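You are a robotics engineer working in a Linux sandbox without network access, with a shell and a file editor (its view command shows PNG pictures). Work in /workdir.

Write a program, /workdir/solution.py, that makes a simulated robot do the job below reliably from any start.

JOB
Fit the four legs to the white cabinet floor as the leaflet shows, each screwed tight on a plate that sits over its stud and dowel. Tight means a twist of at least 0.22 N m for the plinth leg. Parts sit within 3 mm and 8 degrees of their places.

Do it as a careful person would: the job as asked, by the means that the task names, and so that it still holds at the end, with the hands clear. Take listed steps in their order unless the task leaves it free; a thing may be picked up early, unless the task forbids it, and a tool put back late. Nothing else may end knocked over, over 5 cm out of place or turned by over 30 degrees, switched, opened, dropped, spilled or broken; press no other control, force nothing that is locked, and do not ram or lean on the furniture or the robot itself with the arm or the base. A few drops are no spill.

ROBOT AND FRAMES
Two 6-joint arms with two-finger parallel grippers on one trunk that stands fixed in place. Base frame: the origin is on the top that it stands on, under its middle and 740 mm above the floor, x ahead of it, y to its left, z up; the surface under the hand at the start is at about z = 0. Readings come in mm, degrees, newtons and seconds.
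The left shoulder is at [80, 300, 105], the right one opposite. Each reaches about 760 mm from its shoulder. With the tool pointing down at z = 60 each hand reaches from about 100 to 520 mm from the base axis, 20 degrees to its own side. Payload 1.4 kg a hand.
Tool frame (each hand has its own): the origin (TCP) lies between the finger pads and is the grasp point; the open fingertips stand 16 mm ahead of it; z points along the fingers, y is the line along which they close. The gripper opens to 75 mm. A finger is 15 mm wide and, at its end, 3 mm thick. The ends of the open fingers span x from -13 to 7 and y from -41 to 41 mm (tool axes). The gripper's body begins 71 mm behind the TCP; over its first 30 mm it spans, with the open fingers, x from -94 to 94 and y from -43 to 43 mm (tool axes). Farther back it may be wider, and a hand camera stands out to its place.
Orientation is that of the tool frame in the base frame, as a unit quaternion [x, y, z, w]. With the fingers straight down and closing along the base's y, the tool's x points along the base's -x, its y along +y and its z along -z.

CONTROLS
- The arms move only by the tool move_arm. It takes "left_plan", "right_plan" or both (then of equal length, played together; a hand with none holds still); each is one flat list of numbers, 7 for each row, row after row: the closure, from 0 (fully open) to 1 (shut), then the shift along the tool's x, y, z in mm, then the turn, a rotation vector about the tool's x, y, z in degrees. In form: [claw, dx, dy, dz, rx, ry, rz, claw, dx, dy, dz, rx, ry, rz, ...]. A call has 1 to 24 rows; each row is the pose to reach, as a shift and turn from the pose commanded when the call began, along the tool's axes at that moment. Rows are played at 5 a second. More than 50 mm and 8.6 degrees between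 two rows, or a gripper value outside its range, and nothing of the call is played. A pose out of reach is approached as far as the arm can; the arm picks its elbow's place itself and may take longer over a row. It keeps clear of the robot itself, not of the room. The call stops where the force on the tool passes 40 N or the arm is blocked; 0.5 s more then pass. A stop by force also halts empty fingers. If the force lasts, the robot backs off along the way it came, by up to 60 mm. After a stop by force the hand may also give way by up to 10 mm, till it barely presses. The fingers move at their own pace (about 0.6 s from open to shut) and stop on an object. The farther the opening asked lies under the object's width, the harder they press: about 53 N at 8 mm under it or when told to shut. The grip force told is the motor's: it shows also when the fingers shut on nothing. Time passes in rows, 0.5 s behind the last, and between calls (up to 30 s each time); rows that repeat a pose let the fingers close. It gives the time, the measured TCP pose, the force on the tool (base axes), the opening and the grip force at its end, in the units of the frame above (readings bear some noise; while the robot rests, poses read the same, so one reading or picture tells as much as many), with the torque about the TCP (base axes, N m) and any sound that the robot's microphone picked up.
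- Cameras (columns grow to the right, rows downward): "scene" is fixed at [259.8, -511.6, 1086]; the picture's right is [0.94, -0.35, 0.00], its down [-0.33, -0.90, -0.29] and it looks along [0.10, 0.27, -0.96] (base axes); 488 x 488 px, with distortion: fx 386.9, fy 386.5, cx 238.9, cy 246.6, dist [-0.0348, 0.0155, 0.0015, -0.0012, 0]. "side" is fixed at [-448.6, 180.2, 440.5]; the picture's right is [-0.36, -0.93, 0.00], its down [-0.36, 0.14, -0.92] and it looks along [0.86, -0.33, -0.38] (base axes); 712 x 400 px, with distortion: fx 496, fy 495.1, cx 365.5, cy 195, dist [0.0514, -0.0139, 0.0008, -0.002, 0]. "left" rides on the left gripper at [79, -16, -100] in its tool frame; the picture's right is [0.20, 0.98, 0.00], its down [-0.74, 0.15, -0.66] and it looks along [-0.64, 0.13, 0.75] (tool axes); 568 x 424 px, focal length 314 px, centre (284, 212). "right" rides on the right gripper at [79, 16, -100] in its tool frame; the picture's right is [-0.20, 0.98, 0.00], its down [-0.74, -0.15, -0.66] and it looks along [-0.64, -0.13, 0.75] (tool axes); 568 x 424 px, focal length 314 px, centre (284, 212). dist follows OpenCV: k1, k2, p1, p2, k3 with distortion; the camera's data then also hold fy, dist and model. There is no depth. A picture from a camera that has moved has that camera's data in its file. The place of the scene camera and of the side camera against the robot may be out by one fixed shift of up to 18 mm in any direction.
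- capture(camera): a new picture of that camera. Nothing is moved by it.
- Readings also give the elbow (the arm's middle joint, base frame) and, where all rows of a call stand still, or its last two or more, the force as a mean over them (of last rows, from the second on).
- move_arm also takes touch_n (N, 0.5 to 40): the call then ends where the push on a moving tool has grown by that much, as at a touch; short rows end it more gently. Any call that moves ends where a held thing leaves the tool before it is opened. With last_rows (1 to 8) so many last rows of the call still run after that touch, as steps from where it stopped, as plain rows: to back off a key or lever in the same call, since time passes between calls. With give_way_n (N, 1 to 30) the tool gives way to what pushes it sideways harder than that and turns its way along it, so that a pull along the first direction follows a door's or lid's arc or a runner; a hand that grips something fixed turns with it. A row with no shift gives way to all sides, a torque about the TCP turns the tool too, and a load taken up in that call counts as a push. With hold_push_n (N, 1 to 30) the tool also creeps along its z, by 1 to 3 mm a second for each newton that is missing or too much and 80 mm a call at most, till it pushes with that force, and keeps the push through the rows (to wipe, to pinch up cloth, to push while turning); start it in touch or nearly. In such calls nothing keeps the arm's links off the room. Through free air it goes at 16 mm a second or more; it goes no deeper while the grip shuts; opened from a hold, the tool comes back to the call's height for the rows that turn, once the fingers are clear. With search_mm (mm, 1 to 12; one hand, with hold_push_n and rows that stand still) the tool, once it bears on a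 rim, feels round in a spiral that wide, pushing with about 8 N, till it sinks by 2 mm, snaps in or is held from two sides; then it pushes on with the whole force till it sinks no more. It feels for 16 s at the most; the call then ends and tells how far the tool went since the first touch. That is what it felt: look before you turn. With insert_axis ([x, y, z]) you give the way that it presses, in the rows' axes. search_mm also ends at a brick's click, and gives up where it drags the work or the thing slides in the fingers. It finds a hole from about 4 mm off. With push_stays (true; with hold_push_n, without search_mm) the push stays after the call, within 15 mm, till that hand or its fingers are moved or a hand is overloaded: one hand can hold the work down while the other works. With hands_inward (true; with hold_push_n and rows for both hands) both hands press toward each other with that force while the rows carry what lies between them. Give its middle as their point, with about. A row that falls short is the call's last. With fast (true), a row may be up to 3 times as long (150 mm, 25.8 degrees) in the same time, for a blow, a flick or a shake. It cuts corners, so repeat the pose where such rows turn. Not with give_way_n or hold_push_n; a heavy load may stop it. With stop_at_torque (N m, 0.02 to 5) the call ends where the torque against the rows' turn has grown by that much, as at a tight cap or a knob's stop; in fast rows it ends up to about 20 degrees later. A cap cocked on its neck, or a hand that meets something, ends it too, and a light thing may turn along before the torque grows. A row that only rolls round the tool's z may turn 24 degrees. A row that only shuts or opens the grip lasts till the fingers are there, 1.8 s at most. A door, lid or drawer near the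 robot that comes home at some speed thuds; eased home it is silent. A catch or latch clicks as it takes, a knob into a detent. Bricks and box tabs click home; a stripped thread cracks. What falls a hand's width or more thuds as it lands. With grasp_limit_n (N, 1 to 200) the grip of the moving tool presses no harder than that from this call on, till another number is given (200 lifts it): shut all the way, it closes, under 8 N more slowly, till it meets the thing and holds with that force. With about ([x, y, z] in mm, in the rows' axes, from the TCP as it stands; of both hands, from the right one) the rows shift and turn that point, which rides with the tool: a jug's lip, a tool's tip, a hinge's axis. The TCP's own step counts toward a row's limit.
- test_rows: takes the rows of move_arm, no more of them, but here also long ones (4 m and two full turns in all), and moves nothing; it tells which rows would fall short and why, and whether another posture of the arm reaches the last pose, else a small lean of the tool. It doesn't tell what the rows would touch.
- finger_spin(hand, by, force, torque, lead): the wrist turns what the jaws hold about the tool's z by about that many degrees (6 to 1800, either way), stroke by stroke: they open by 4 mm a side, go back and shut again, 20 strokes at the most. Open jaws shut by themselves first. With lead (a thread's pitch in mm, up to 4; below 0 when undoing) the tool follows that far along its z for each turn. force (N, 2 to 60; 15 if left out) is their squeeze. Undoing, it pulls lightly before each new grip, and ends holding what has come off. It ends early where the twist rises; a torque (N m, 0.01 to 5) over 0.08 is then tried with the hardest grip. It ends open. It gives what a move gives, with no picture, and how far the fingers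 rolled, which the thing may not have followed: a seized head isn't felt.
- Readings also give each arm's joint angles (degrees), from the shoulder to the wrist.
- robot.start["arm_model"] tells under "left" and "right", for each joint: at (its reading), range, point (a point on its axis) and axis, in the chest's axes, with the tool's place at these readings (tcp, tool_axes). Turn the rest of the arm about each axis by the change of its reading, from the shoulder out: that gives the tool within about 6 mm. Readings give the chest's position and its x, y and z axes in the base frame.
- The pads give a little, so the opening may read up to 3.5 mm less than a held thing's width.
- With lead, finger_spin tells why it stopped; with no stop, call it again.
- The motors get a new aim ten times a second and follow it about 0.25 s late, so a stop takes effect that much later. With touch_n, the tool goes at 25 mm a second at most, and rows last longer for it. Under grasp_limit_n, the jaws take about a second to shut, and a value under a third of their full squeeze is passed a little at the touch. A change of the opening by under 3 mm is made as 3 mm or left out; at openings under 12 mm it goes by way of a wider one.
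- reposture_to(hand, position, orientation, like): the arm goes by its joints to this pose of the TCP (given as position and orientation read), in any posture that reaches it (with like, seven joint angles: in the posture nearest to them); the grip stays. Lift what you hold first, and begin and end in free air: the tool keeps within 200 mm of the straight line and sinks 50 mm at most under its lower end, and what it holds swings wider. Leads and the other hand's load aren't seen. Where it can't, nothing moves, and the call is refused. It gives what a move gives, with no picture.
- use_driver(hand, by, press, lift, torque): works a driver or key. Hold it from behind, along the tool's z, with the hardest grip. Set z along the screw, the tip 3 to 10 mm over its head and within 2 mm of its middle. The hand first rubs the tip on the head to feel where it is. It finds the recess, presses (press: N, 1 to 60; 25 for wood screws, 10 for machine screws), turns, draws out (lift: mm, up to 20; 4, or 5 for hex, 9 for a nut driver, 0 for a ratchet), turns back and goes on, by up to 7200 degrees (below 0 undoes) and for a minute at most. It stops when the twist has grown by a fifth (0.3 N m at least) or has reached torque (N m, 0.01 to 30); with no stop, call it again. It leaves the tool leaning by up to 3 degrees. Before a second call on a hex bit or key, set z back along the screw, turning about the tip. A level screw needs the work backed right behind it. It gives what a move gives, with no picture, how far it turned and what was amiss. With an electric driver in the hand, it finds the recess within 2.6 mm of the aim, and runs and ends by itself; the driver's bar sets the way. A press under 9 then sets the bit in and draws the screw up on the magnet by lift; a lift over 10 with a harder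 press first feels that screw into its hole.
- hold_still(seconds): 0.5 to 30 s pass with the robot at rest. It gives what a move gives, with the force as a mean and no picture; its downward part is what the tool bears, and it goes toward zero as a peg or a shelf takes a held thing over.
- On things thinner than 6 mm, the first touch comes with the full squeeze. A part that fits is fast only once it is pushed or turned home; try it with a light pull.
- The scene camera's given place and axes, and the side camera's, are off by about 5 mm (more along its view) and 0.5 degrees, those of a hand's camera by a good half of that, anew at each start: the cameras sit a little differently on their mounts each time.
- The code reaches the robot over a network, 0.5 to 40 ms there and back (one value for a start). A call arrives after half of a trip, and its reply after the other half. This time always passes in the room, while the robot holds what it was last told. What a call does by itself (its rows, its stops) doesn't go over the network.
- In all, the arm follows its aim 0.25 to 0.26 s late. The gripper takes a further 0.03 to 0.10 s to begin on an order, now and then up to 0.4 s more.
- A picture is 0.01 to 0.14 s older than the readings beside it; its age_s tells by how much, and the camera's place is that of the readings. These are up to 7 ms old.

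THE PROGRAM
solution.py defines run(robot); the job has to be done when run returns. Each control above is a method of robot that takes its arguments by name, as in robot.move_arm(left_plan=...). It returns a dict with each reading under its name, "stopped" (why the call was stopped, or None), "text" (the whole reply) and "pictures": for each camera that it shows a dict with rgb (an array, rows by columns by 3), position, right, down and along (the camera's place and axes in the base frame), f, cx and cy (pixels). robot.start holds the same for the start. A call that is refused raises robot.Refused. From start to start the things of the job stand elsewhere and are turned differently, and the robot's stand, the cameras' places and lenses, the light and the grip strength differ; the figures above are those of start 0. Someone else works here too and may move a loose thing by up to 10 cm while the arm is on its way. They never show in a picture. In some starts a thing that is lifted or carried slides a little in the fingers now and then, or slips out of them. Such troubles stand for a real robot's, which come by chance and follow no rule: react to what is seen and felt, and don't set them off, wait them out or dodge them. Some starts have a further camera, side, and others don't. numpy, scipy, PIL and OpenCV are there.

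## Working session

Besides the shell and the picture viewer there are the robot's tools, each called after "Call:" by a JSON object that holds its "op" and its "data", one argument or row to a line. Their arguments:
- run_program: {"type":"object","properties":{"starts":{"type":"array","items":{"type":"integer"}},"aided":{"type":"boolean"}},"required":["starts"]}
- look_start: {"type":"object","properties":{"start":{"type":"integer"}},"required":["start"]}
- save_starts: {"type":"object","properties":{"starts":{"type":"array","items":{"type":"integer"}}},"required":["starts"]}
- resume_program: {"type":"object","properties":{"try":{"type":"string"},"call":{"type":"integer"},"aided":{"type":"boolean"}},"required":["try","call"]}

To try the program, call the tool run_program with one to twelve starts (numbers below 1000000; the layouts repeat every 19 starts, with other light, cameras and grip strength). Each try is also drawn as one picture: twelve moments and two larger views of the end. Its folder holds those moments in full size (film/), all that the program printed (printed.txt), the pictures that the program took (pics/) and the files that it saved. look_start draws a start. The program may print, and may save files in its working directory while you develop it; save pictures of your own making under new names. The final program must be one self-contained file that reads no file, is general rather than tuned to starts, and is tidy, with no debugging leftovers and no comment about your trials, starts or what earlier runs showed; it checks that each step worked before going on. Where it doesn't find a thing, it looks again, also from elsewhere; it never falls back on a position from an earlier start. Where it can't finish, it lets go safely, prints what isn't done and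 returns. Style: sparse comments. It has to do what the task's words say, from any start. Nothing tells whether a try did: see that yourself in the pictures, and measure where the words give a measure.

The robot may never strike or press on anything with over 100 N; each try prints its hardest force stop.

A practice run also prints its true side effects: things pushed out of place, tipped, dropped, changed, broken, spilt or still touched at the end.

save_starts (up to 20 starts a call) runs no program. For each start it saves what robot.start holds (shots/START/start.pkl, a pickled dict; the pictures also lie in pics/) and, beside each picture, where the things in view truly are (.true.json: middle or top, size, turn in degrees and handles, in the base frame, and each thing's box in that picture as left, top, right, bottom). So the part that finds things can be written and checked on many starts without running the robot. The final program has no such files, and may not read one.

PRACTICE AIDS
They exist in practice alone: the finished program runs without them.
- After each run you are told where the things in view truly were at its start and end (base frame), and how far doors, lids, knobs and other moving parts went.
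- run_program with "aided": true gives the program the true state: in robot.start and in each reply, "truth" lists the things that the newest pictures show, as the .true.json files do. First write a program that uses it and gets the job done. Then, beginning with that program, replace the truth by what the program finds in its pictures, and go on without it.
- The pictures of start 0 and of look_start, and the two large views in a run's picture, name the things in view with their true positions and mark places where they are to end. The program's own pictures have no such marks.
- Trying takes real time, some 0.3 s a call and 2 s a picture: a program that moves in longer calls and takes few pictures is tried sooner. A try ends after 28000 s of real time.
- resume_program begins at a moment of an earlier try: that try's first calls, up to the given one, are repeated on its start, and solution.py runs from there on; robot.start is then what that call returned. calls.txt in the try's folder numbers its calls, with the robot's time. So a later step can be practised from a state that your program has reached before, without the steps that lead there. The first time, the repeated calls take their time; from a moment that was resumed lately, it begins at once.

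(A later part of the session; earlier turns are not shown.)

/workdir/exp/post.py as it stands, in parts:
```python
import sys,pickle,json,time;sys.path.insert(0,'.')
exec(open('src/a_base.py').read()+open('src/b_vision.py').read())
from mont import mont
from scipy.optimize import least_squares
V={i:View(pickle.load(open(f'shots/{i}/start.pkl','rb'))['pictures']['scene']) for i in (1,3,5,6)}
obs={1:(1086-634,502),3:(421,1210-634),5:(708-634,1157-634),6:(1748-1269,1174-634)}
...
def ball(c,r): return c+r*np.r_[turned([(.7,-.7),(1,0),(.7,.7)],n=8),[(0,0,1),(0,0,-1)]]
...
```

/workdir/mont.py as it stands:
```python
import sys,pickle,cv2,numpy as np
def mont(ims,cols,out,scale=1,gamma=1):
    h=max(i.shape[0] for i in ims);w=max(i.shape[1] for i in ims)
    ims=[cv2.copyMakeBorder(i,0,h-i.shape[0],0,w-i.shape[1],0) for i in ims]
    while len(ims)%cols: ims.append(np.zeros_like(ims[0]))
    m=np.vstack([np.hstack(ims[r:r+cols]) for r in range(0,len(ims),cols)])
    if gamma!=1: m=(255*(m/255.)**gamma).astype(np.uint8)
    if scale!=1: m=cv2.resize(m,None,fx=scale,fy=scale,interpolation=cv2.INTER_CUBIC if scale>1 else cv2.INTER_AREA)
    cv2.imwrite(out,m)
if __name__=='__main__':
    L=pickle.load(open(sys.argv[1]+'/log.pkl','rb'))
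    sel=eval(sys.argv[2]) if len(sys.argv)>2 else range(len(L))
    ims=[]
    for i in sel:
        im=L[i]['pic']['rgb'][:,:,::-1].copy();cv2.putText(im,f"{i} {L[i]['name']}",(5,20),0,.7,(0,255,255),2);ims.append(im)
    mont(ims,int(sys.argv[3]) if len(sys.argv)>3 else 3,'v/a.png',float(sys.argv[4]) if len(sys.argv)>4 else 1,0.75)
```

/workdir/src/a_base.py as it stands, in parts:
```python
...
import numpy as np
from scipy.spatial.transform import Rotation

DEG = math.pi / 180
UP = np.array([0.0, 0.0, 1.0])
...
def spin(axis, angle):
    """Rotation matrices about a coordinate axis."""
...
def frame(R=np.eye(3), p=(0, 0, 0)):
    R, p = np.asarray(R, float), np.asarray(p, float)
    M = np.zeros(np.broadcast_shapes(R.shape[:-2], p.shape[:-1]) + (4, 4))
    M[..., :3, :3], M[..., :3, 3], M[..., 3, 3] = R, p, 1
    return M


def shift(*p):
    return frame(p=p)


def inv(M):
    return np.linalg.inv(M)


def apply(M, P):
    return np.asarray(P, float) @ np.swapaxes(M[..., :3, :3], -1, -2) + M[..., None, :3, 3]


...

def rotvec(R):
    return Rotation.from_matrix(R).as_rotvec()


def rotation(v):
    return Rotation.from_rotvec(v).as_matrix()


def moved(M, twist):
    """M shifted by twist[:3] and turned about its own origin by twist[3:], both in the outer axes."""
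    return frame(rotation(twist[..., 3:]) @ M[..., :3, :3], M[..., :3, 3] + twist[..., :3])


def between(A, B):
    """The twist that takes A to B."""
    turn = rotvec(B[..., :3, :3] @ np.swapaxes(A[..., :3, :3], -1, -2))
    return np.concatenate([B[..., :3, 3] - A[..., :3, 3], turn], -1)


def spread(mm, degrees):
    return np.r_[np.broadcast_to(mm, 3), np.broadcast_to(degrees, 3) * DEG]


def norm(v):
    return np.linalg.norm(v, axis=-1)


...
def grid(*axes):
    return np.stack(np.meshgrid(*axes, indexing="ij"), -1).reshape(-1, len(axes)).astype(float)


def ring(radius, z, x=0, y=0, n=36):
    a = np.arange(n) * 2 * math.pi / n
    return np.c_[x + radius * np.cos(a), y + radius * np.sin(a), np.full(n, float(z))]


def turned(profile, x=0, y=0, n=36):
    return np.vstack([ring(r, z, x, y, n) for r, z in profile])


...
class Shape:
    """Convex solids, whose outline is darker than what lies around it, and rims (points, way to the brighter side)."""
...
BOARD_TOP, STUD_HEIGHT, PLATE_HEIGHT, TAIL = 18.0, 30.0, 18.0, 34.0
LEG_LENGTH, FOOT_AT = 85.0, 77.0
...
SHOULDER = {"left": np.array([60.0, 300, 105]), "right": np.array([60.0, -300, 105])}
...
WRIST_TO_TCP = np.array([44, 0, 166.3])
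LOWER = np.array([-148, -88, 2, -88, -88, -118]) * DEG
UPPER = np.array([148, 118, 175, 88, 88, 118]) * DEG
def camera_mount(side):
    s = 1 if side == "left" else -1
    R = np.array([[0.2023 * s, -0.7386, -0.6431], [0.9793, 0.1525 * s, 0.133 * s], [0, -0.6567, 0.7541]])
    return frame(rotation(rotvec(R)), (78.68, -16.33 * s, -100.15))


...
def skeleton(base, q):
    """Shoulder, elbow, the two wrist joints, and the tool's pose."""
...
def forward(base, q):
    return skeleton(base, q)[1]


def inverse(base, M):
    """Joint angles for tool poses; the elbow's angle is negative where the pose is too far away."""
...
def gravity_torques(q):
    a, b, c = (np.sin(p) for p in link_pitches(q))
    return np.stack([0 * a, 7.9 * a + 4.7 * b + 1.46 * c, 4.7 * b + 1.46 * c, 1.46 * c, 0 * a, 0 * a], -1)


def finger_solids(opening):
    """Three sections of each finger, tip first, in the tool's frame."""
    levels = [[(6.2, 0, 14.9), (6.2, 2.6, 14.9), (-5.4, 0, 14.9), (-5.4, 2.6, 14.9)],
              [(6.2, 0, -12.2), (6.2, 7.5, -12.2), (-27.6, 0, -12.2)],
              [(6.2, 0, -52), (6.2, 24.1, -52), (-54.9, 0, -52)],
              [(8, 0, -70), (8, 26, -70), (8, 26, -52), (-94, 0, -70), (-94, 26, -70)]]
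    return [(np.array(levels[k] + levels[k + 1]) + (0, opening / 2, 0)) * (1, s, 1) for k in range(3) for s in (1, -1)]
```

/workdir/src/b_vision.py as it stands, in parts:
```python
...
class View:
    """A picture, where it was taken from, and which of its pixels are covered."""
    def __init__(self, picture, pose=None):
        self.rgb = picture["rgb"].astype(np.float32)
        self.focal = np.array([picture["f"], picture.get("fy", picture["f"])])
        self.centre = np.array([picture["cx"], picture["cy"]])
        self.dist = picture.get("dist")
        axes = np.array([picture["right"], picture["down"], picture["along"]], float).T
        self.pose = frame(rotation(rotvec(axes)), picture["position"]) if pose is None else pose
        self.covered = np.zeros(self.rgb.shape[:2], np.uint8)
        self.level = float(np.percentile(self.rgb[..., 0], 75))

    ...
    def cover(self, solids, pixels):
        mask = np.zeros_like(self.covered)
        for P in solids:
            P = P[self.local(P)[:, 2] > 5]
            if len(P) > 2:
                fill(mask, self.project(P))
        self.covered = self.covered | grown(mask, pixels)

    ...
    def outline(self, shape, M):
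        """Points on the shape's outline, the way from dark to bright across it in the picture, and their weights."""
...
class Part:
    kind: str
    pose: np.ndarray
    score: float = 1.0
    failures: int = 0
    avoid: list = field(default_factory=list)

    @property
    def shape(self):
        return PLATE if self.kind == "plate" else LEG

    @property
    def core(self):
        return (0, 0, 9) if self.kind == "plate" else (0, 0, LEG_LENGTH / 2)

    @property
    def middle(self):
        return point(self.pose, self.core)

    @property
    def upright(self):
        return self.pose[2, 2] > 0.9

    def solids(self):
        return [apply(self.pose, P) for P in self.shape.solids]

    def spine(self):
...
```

View /workdir/v/a.png

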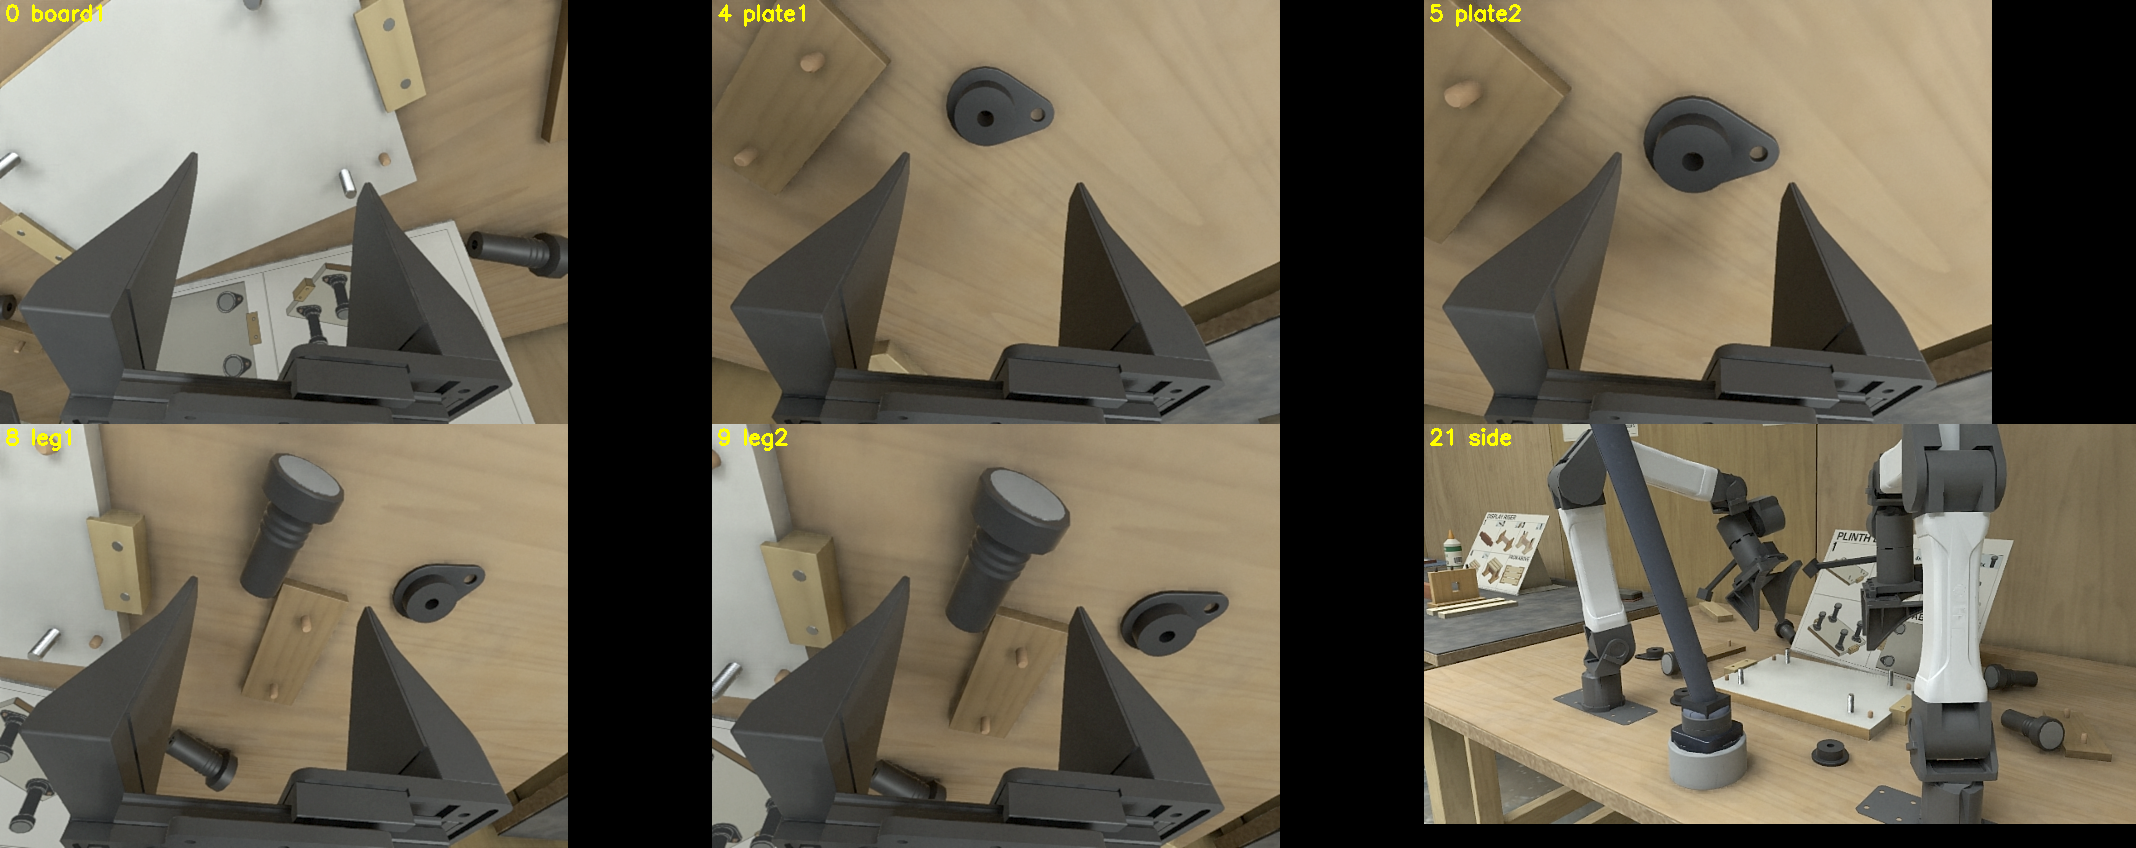

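```bash
cd /workdir && python3 - <<'E'
s=open('src/a_base.py').read()
s=s.replace("from scipy.spatial.transform import Rotation","from scipy.optimize import least_squares\nfrom scipy.spatial.transform import Rotation")
s=s.replace('''def rotvec(R):
    return Rotation.from_matrix(R).as_rotvec()


def rotation(v):
    return Rotation.from_rotvec(v).as_matrix()
''','''def rotvec(R):
    return Rotation.from_matrix(R).as_rotvec()


def rotation(v):
    return Rotation.from_rotvec(v).as_matrix()


def about_z(angle):
    return frame(spin(2, angle))


def raised(M, height):
    return shift(0, 0, height) @ M
''')
s=s.replace("LOWER = np.array([-148, -88, 2, -88, -88, -118]) * DEG","LOWER = np.array([-148, -88, 22, -88, -88, -118]) * DEG")
s+='''

def hand_balls(side, opening):
    """The hand as balls (x, y, z, radius) in the tool's frame, fingertips first."""
    finger = np.array([(4, 1.3, 13, 2), (-3.5, 1.3, 13, 2), (3, 2.5, 2, 3), (-13, 1.5, 2, 3), (2, 4, -12, 4.5),
                       (-11, 2, -12, 4), (-24, 1, -12, 4), (-1, 7.5, -30, 8), (-18, 4, -30, 6), (-35, 2, -30, 5),
                       (-4, 13, -55, 13), (-28, 9, -57, 11), (-50, 5, -56, 8), (-70, 5, -65, 8), (-88, 5, -72, 8)])
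    fingers = (finger + (0, opening / 2, 0, 0))[:, None] * [(1, 1, 1, 1), (1, -1, 1, 1)]
    y = -18 if side == "left" else 18
    rest = [(-44, 0, -122, 36), (-44, 0, -165, 40), (87, y, -109, 19), (55, y * 0.7, -120, 12), (22, y * 0.3, -125, 14)]
    return np.r_[fingers.reshape(-1, 4), grid((-78, -44, -8), (-28, 0, 28), [-86], [17]), rest]


def carried(M, balls):
    centres = apply(M, balls[:, :3])
    return np.concatenate([centres, np.broadcast_to(balls[:, 3:], centres.shape[:-1] + (1,))], -1)


def link_balls(joints):
    balls = [np.concatenate([a + (b - a) * k / n, np.full(a.shape[:-1] + (1,), radius)], -1)
             for a, b, n, radius in zip(joints, joints[1:], (4, 4, 1), (44.0, 46.0, 42.0)) for k in range(1, n + 1)]
    return np.stack(balls, -2)


def solids_of(balls):
    unit = np.r_[turned([(0.7, -0.7), (1, 0), (0.7, 0.7)], n=8), [UP, -UP]]
    return [ball[:3] + ball[3] * unit for ball in balls]


POST = np.array([(0, 0, 20, 55), (0, 0, 80, 50)] + [(-0.24 * (z - 60), 0, z, 30) for z in range(130, 600, 45)]
                + [(x, y, 620, 62) for x in (-105, -160) for y in (-35, 35)], float)
'''
open('src/a_base.py','w').write(s)
E
cat > src/c_arm.py <<'E'


# ---------------------------------------------------------------- one arm

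FULL_OPENING = 75.0
# What the readings miss: the base's shift, joint offsets, sag per N m of three joints, the camera's mount.
ERROR_GUESS = np.r_[np.zeros(9), np.array([0.06, 0.2, 0.15]) * DEG, np.zeros(6)]
ERROR_SPREAD = np.r_[15, 15, 1.5, np.full(6, 2.5 * DEG), np.array([0.06, 0.15, 0.2]) * DEG, spread(3, 0.3)]


def bend(errors, q):
    return errors[3:9] + gravity_torques(q) * np.r_[0, errors[9:12], 0, 0]


def whitener(fit, pivot, sigma):
    """Weights for a fitted pose that is also uncertain by sigma about the pivot."""
    lever = np.eye(6)
    lever[:3, 3:] = np.cross(np.eye(3), fit.pose[:3, 3] - pivot).T
    cov = inv(fit.information / 6 + np.diag(spread(50, 10) ** -2)) + lever @ np.diag(sigma ** 2) @ lever.T
    return np.linalg.cholesky(inv(cov)).T


class Arm:
    """Poses and joint angles are true ones here, as far as the arm's errors are known."""

    def __init__(self, robot, side):
        self.robot, self.side, self.reply = robot, side, robot.start
        self.errors, self.board_sightings, self.finger_sightings = ERROR_GUESS, [], []
        self.calibrated = False
        self.gap = FULL_OPENING
        self.part, self.hold = None, None
        self.nominal_mount = camera_mount(side)

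    def read(self, name):
        return np.asarray(self.reply[f"{self.side}_{name}"], float)

    @property
    def read_pose(self):
        return frame(Rotation.from_quat(self.read("orientation")).as_matrix(), self.read("position"))

    @property
    def read_q(self):
        return inverse(SHOULDER[self.side], self.read_pose)

    @property
    def base(self):
        return SHOULDER[self.side] + self.errors[:3]

    @property
    def q(self):
        q = self.read_q
        return q + bend(self.errors, q)

    @property
    def pose(self):
        return forward(self.base, self.q)

    @property
    def mount(self):
        return moved(self.nominal_mount, self.errors[12:])

    @property
    def opening(self):
        return float(self.read("opening"))

    def as_read(self, q):
        return q - bend(self.errors, q - bend(self.errors, q))

    def solve(self, M):
        return inverse(self.base, M)

    def play_left(self, q):
        """The least angle that any joint has left before its limit."""
        q = self.as_read(q)
        return np.minimum(q - LOWER, UPPER - q).min(-1)

    def balls(self, q, opening=None, load=True):
        joints, M = skeleton(self.base, q)
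        hand = hand_balls(self.side, self.opening if opening is None else opening)
        if load and self.part:
            hand = np.r_[hand, carried(self.hold, self.part.balls)]
        return np.concatenate([carried(M, hand), link_balls(joints)], -2)

    def hand_solids(self):
        body = grid((-96, 12), (-50, 50), (-68, -100))
        return [apply(self.pose, P) for P in finger_solids(self.opening) + [body]]

    def solids(self):
        links = solids_of(np.r_[[np.r_[self.base - 85 * UP, 45]], link_balls(skeleton(self.base, self.q)[0])])
        hand = solids_of(carried(self.pose, hand_balls(self.side, self.opening)[-5:]))
        return ([np.r_[a, b] for a, b in zip(links, links[1:])] + [np.vstack(hand[:2]), np.vstack(hand[2:])]
                + self.hand_solids() + [self.base + grid((-38, 38), (-102, 102), (-105, -101))])

    # moving

    def play(self, poses, gaps=None, **options):
        """Go through the poses. Rows count from the measured pose, so what the arm trails by is made up for."""
        gaps = np.broadcast_to(self.gap if gaps is None else gaps, len(poses))
        aims = forward(SHOULDER[self.side], self.as_read(self.solve(np.array(poses))))
        for i in range(0, len(aims), 24):
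            self.send(inv(self.read_pose) @ aims[i:i + 24], gaps[i:i + 24], **options)
            if self.reply["stopped"]:
                return False
        return True

    def send(self, steps, gaps, **options):
        claws = np.clip(1 - np.asarray(gaps) / 75.6, 0, 1)
        rows = np.c_[claws, steps[:, :3, 3], rotvec(steps[:, :3, :3]) / DEG]
        self.reply = self.robot.move_arm(**{f"{self.side}_plan": rows.ravel().tolist()}, **options)
        self.gap = float(gaps[-1])

    def line(self, M, step=20.0, **options):
        here = self.pose
        twist = between(here, M)
        n = max(1, math.ceil(norm(twist[:3]) / step), math.ceil(norm(twist[3:]) / (6 * DEG)))
        return self.play(moved(here, np.outer(np.arange(1, n + 1) / n, twist)), **options)

    def follow(self, corners, pace=1.0):
        """Go along straight lines between joint angles."""
        q = np.vstack([np.linspace(a, b, 200) for a, b in zip(corners, corners[1:])])
        poses = forward(self.base, q)
        steps = between(poses[:-1], poses[1:])
        run = np.r_[0, np.cumsum(np.maximum(norm(steps[:, :3]) / 42, norm(steps[:, 3:]) / (7 * DEG)))] / pace
        marks = np.linspace(0, run[-1], math.ceil(run[-1]) + 1)[1:]
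        return not len(marks) or self.play(poses[np.minimum(np.searchsorted(run, marks), len(q) - 1)])

    def settle(self, M, mm=0.8, degrees=0.6, tries=6):
        for _ in range(tries):
            off = between(self.pose, M)
            if norm(off[:3]) < mm and norm(off[3:]) < degrees * DEG:
                break
            if not self.line(M):
                return False
        return norm(between(self.pose, M)[:3]) < 4 * mm + 2

    def set_gap(self, gap, **options):
        self.send(np.eye(4)[None], [gap], **options)

    # seeing

    def look(self):
        view = View(self.robot.capture(camera=self.side)["pictures"][self.side], self.pose @ self.mount)
        view.cover(self.hand_solids(), 5 if self.finger_sightings else 16)
        return view

    def sight_fingers(self, view):
        """Learn the camera's mount from the fingertips' outline."""
        tips = View(view.picture, self.mount)
        tips.covered[265:] = 1
        shape = Shape(finger_solids(self.opening)[:4])
        fit = tips.fit(shape, np.eye(4), spread(4, 0.3), (16, 10, 6, 3, 2, 2))
        if fit.match > 0.7:
            self.finger_sightings.append((inv(self.mount) @ fit.pose, whitener(fit, 0, spread(0.7, 2))))
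            self.reckon()
        return fit

    def sight_board(self, view, fit, board):
        weights = whitener(fit, self.pose[:3, 3], spread(0.8, 0.25))
        self.board_sightings.append((self.read_q, inv(view.pose) @ fit.pose, weights, board))
        self.reckon()

    def misfits(self, errors):
        mount, out = moved(self.nominal_mount, errors[12:]), [(errors - ERROR_GUESS) / ERROR_SPREAD]
        if self.board_sightings:
            q, seen, weights, board = map(np.array, zip(*self.board_sightings))
            tool = forward(SHOULDER[self.side] + errors[:3], q + bend(errors, q))
            out.append((weights @ between(board, tool @ mount @ seen)[..., None]).ravel())
        if self.finger_sightings:
            seen, weights = map(np.array, zip(*self.finger_sightings))
            out.append((weights @ between(np.eye(4), mount @ seen)[..., None]).ravel())
        return np.concatenate(out)

    def reckon(self):
        self.errors = least_squares(self.misfits, self.errors, x_scale=ERROR_SPREAD, loss="soft_l1", f_scale=2).x
E
python3 - <<'E'
s=open('/workdir/src/b_vision.py').read()
s=s.replace('''        self.rgb = picture["rgb"].astype(np.float32)
''','''        self.picture, self.rgb = picture, picture["rgb"].astype(np.float32)
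''')
s=s.replace('''    def solids(self):
        return [apply(self.pose, P) for P in self.shape.solids]
''','''    @property
    def balls(self):
        if self.kind == "plate":
            return np.r_[np.c_[ring(17, 9, n=6), np.full(6, 9)], [(TAIL + 5, 0, 5, 6)]]
        return np.r_[[(0, 0, z, 15) for z in (13, 33, 53)], np.c_[ring(15, FOOT_AT, n=6), np.full(6, 9)]]

    def solids(self):
        return [apply(self.pose, P) for P in self.shape.solids]
''')
open('/workdir/src/b_vision.py','w').write(s)
E
cat > exp/t_cal.py <<'E'
import sys,pickle,json,time;sys.path.insert(0,'.')
exec(''.join(open(f'src/{n}.py').read() for n in ('a_base','b_vision','c_arm')))
from mont import mont
np.set_printoptions(precision=2,suppress=True,linewidth=170)
class R: pass
ims=[]
for i in range(39):
    s=pickle.load(open(f'shots/{i}/start.pkl','rb'));r=R();r.start=s;r.capture=lambda camera:s
    out=''
    for h in SHOULDER:
        a=Arm(r,h);v=a.look();f=a.sight_fingers(v);out+=f' {h} {f.match:.2f} {a.errors[12:15]}'
    print(i,out)
    v=View(s['pictures']['scene']);v.cover(Arm(r,'left').solids()+Arm(r,'right').solids()+solids_of(POST),3)
    im=s['pictures']['scene']['rgb'][:,:,::-1].copy();im[v.covered>0,2]=200;ims.append(im)
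mont(ims[:20],5,'v/a.png',.75,.8)
E
python3 exp/t_cal.py
```

```text
0  left 0.86 [-2.7   0.86  0.32] right 0.95 [ 5.27  1.28 -4.73]
1  left 0.91 [ 4.81 -0.68 -4.94] right 0.89 [-3.4   2.3  -1.09]
2  left 0.90 [-2.95 -0.18  2.84] right 0.93 [-0.94 -2.27  3.51]
3  left 0.89 [-1.09  1.7   1.94] right 0.87 [-3.65 -2.42 -0.05]
4  left 0.90 [ 0.23  1.26 -3.49] right 0.93 [-0.83  2.47 -1.19]
5  left 0.74 [ 1.68 -0.52 -0.76] right 0.95 [ 3.64  0.67 -4.3 ]
6  left 0.95 [ 1.54 -2.07 -1.72] right 0.95 [ 3.19  2.37 -0.6 ]
7  left 0.91 [ 1.52  1.52 -3.04] right 0.86 [-1.   -0.38 -0.42]
8  left 0.90 [-3.82  0.32  1.93] right 0.82 [ 1.84 -2.21 -0.1 ]
9  left 0.82 [-1.39  1.59  1.  ] right 0.72 [-0.68  0.53  0.14]
10  left 0.86 [-5.02  2.66  2.23] right 0.82 [-4.4   0.7   0.54]
11  left 0.92 [-0.43 -0.72  0.84] right 0.92 [ 1.96 -2.11 -0.09]
12  left 0.95 [ 1.23 -0.53 -3.88] right 0.92 [-2.11  0.77 -0.13]
13  left 0.91 [ 3.15 -1.07 -0.09] right 0.88 [-3.41 -1.67  4.19]
14  left 0.86 [-0.26  3.29  0.26] right 0.85 [-3.72  1.63  2.76]
15  left 0.84 [ 3.16 -2.29 -3.31] right 0.89 [ 1.58  2.65 -1.27]
16  left 0.94 [-0.78  0.76 -0.14] right 0.94 [ 4.62  3.04 -1.74]
17  left 0.91 [-0.5  -0.89 -1.29] right 0.96 [ 1.59 -1.21  1.27]
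18  left 0.91 [ 1.14  0.19 -1.17] right 0.88 [-1.72  0.99  0.95]
19  left 0.87 [-0.72 -2.64 -1.21] right 0.93 [ 1.67 -0.04 -1.81]
20  left 0.93 [-2.24 -0.85  2.68] right 0.94 [-3.28 -3.36  6.95]
21  left 0.95 [0.74 1.58 1.98] right 0.87 [ 1.78  2.92 -0.86]
22  left 0.90 [-0.17  0.6  -1.99] right 0.86 [-2.84  0.45  2.45]
23  left 0.90 [-0.19  1.39  1.31] right 0.94 [0.98 2.61 0.78]
24  left 0.77 [ 3.22  0.24 -1.65] right 0.88 [-3.46  1.95 -1.17]
25  left 0.93 [-0.32 -0.72  4.46] right 0.93 [-4.4  -3.42  3.78]
26  left 0.90 [ 0.58  2.51 -0.48] right 0.90 [-0.68 -2.02  3.4 ]
27  left 0.94 [ 1.1  -1.16 -3.3 ] right 0.79 [-2.24  2.    2.7 ]
28  left 0.86 [ 1.48  0.66 -1.66] right 0.74 [-1.18 -2.72  1.05]
29  left 0.87 [1.24 0.57 1.76] right 0.92 [ 2.25 -0.44 -2.24]
30  left 0.94 [-2.13  0.54 -0.47] right 0.92 [-0.    1.26 -1.16]
31  left 0.93 [0.92 1.35 0.33] right 0.79 [0.75 4.44 0.39]
32  left 0.87 [-0.5  -0.38 -0.2 ] right 0.88 [ 0.54 -1.44 -0.58]
33  left 0.84 [0.21 0.16 3.7 ] right 0.90 [-1.31  1.89  1.96]
34  left 0.88 [-0.08 -1.04  3.02] right 0.86 [-0.44  0.79  1.95]
35  left 0.37 [0. 0. 0.] right 0.92 [ 1.71  1.91 -0.44]
36  left 0.88 [0.59 0.76 0.64] right 0.91 [-0.09  2.05 -0.15]
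37  left 0.93 [-0.69  0.79  2.38] right 0.90 [-1.12 -1.11  0.66]
38  left 0.85 [0.67 1.56 0.94] right 0.93 [-0.98  3.1   0.26]
```

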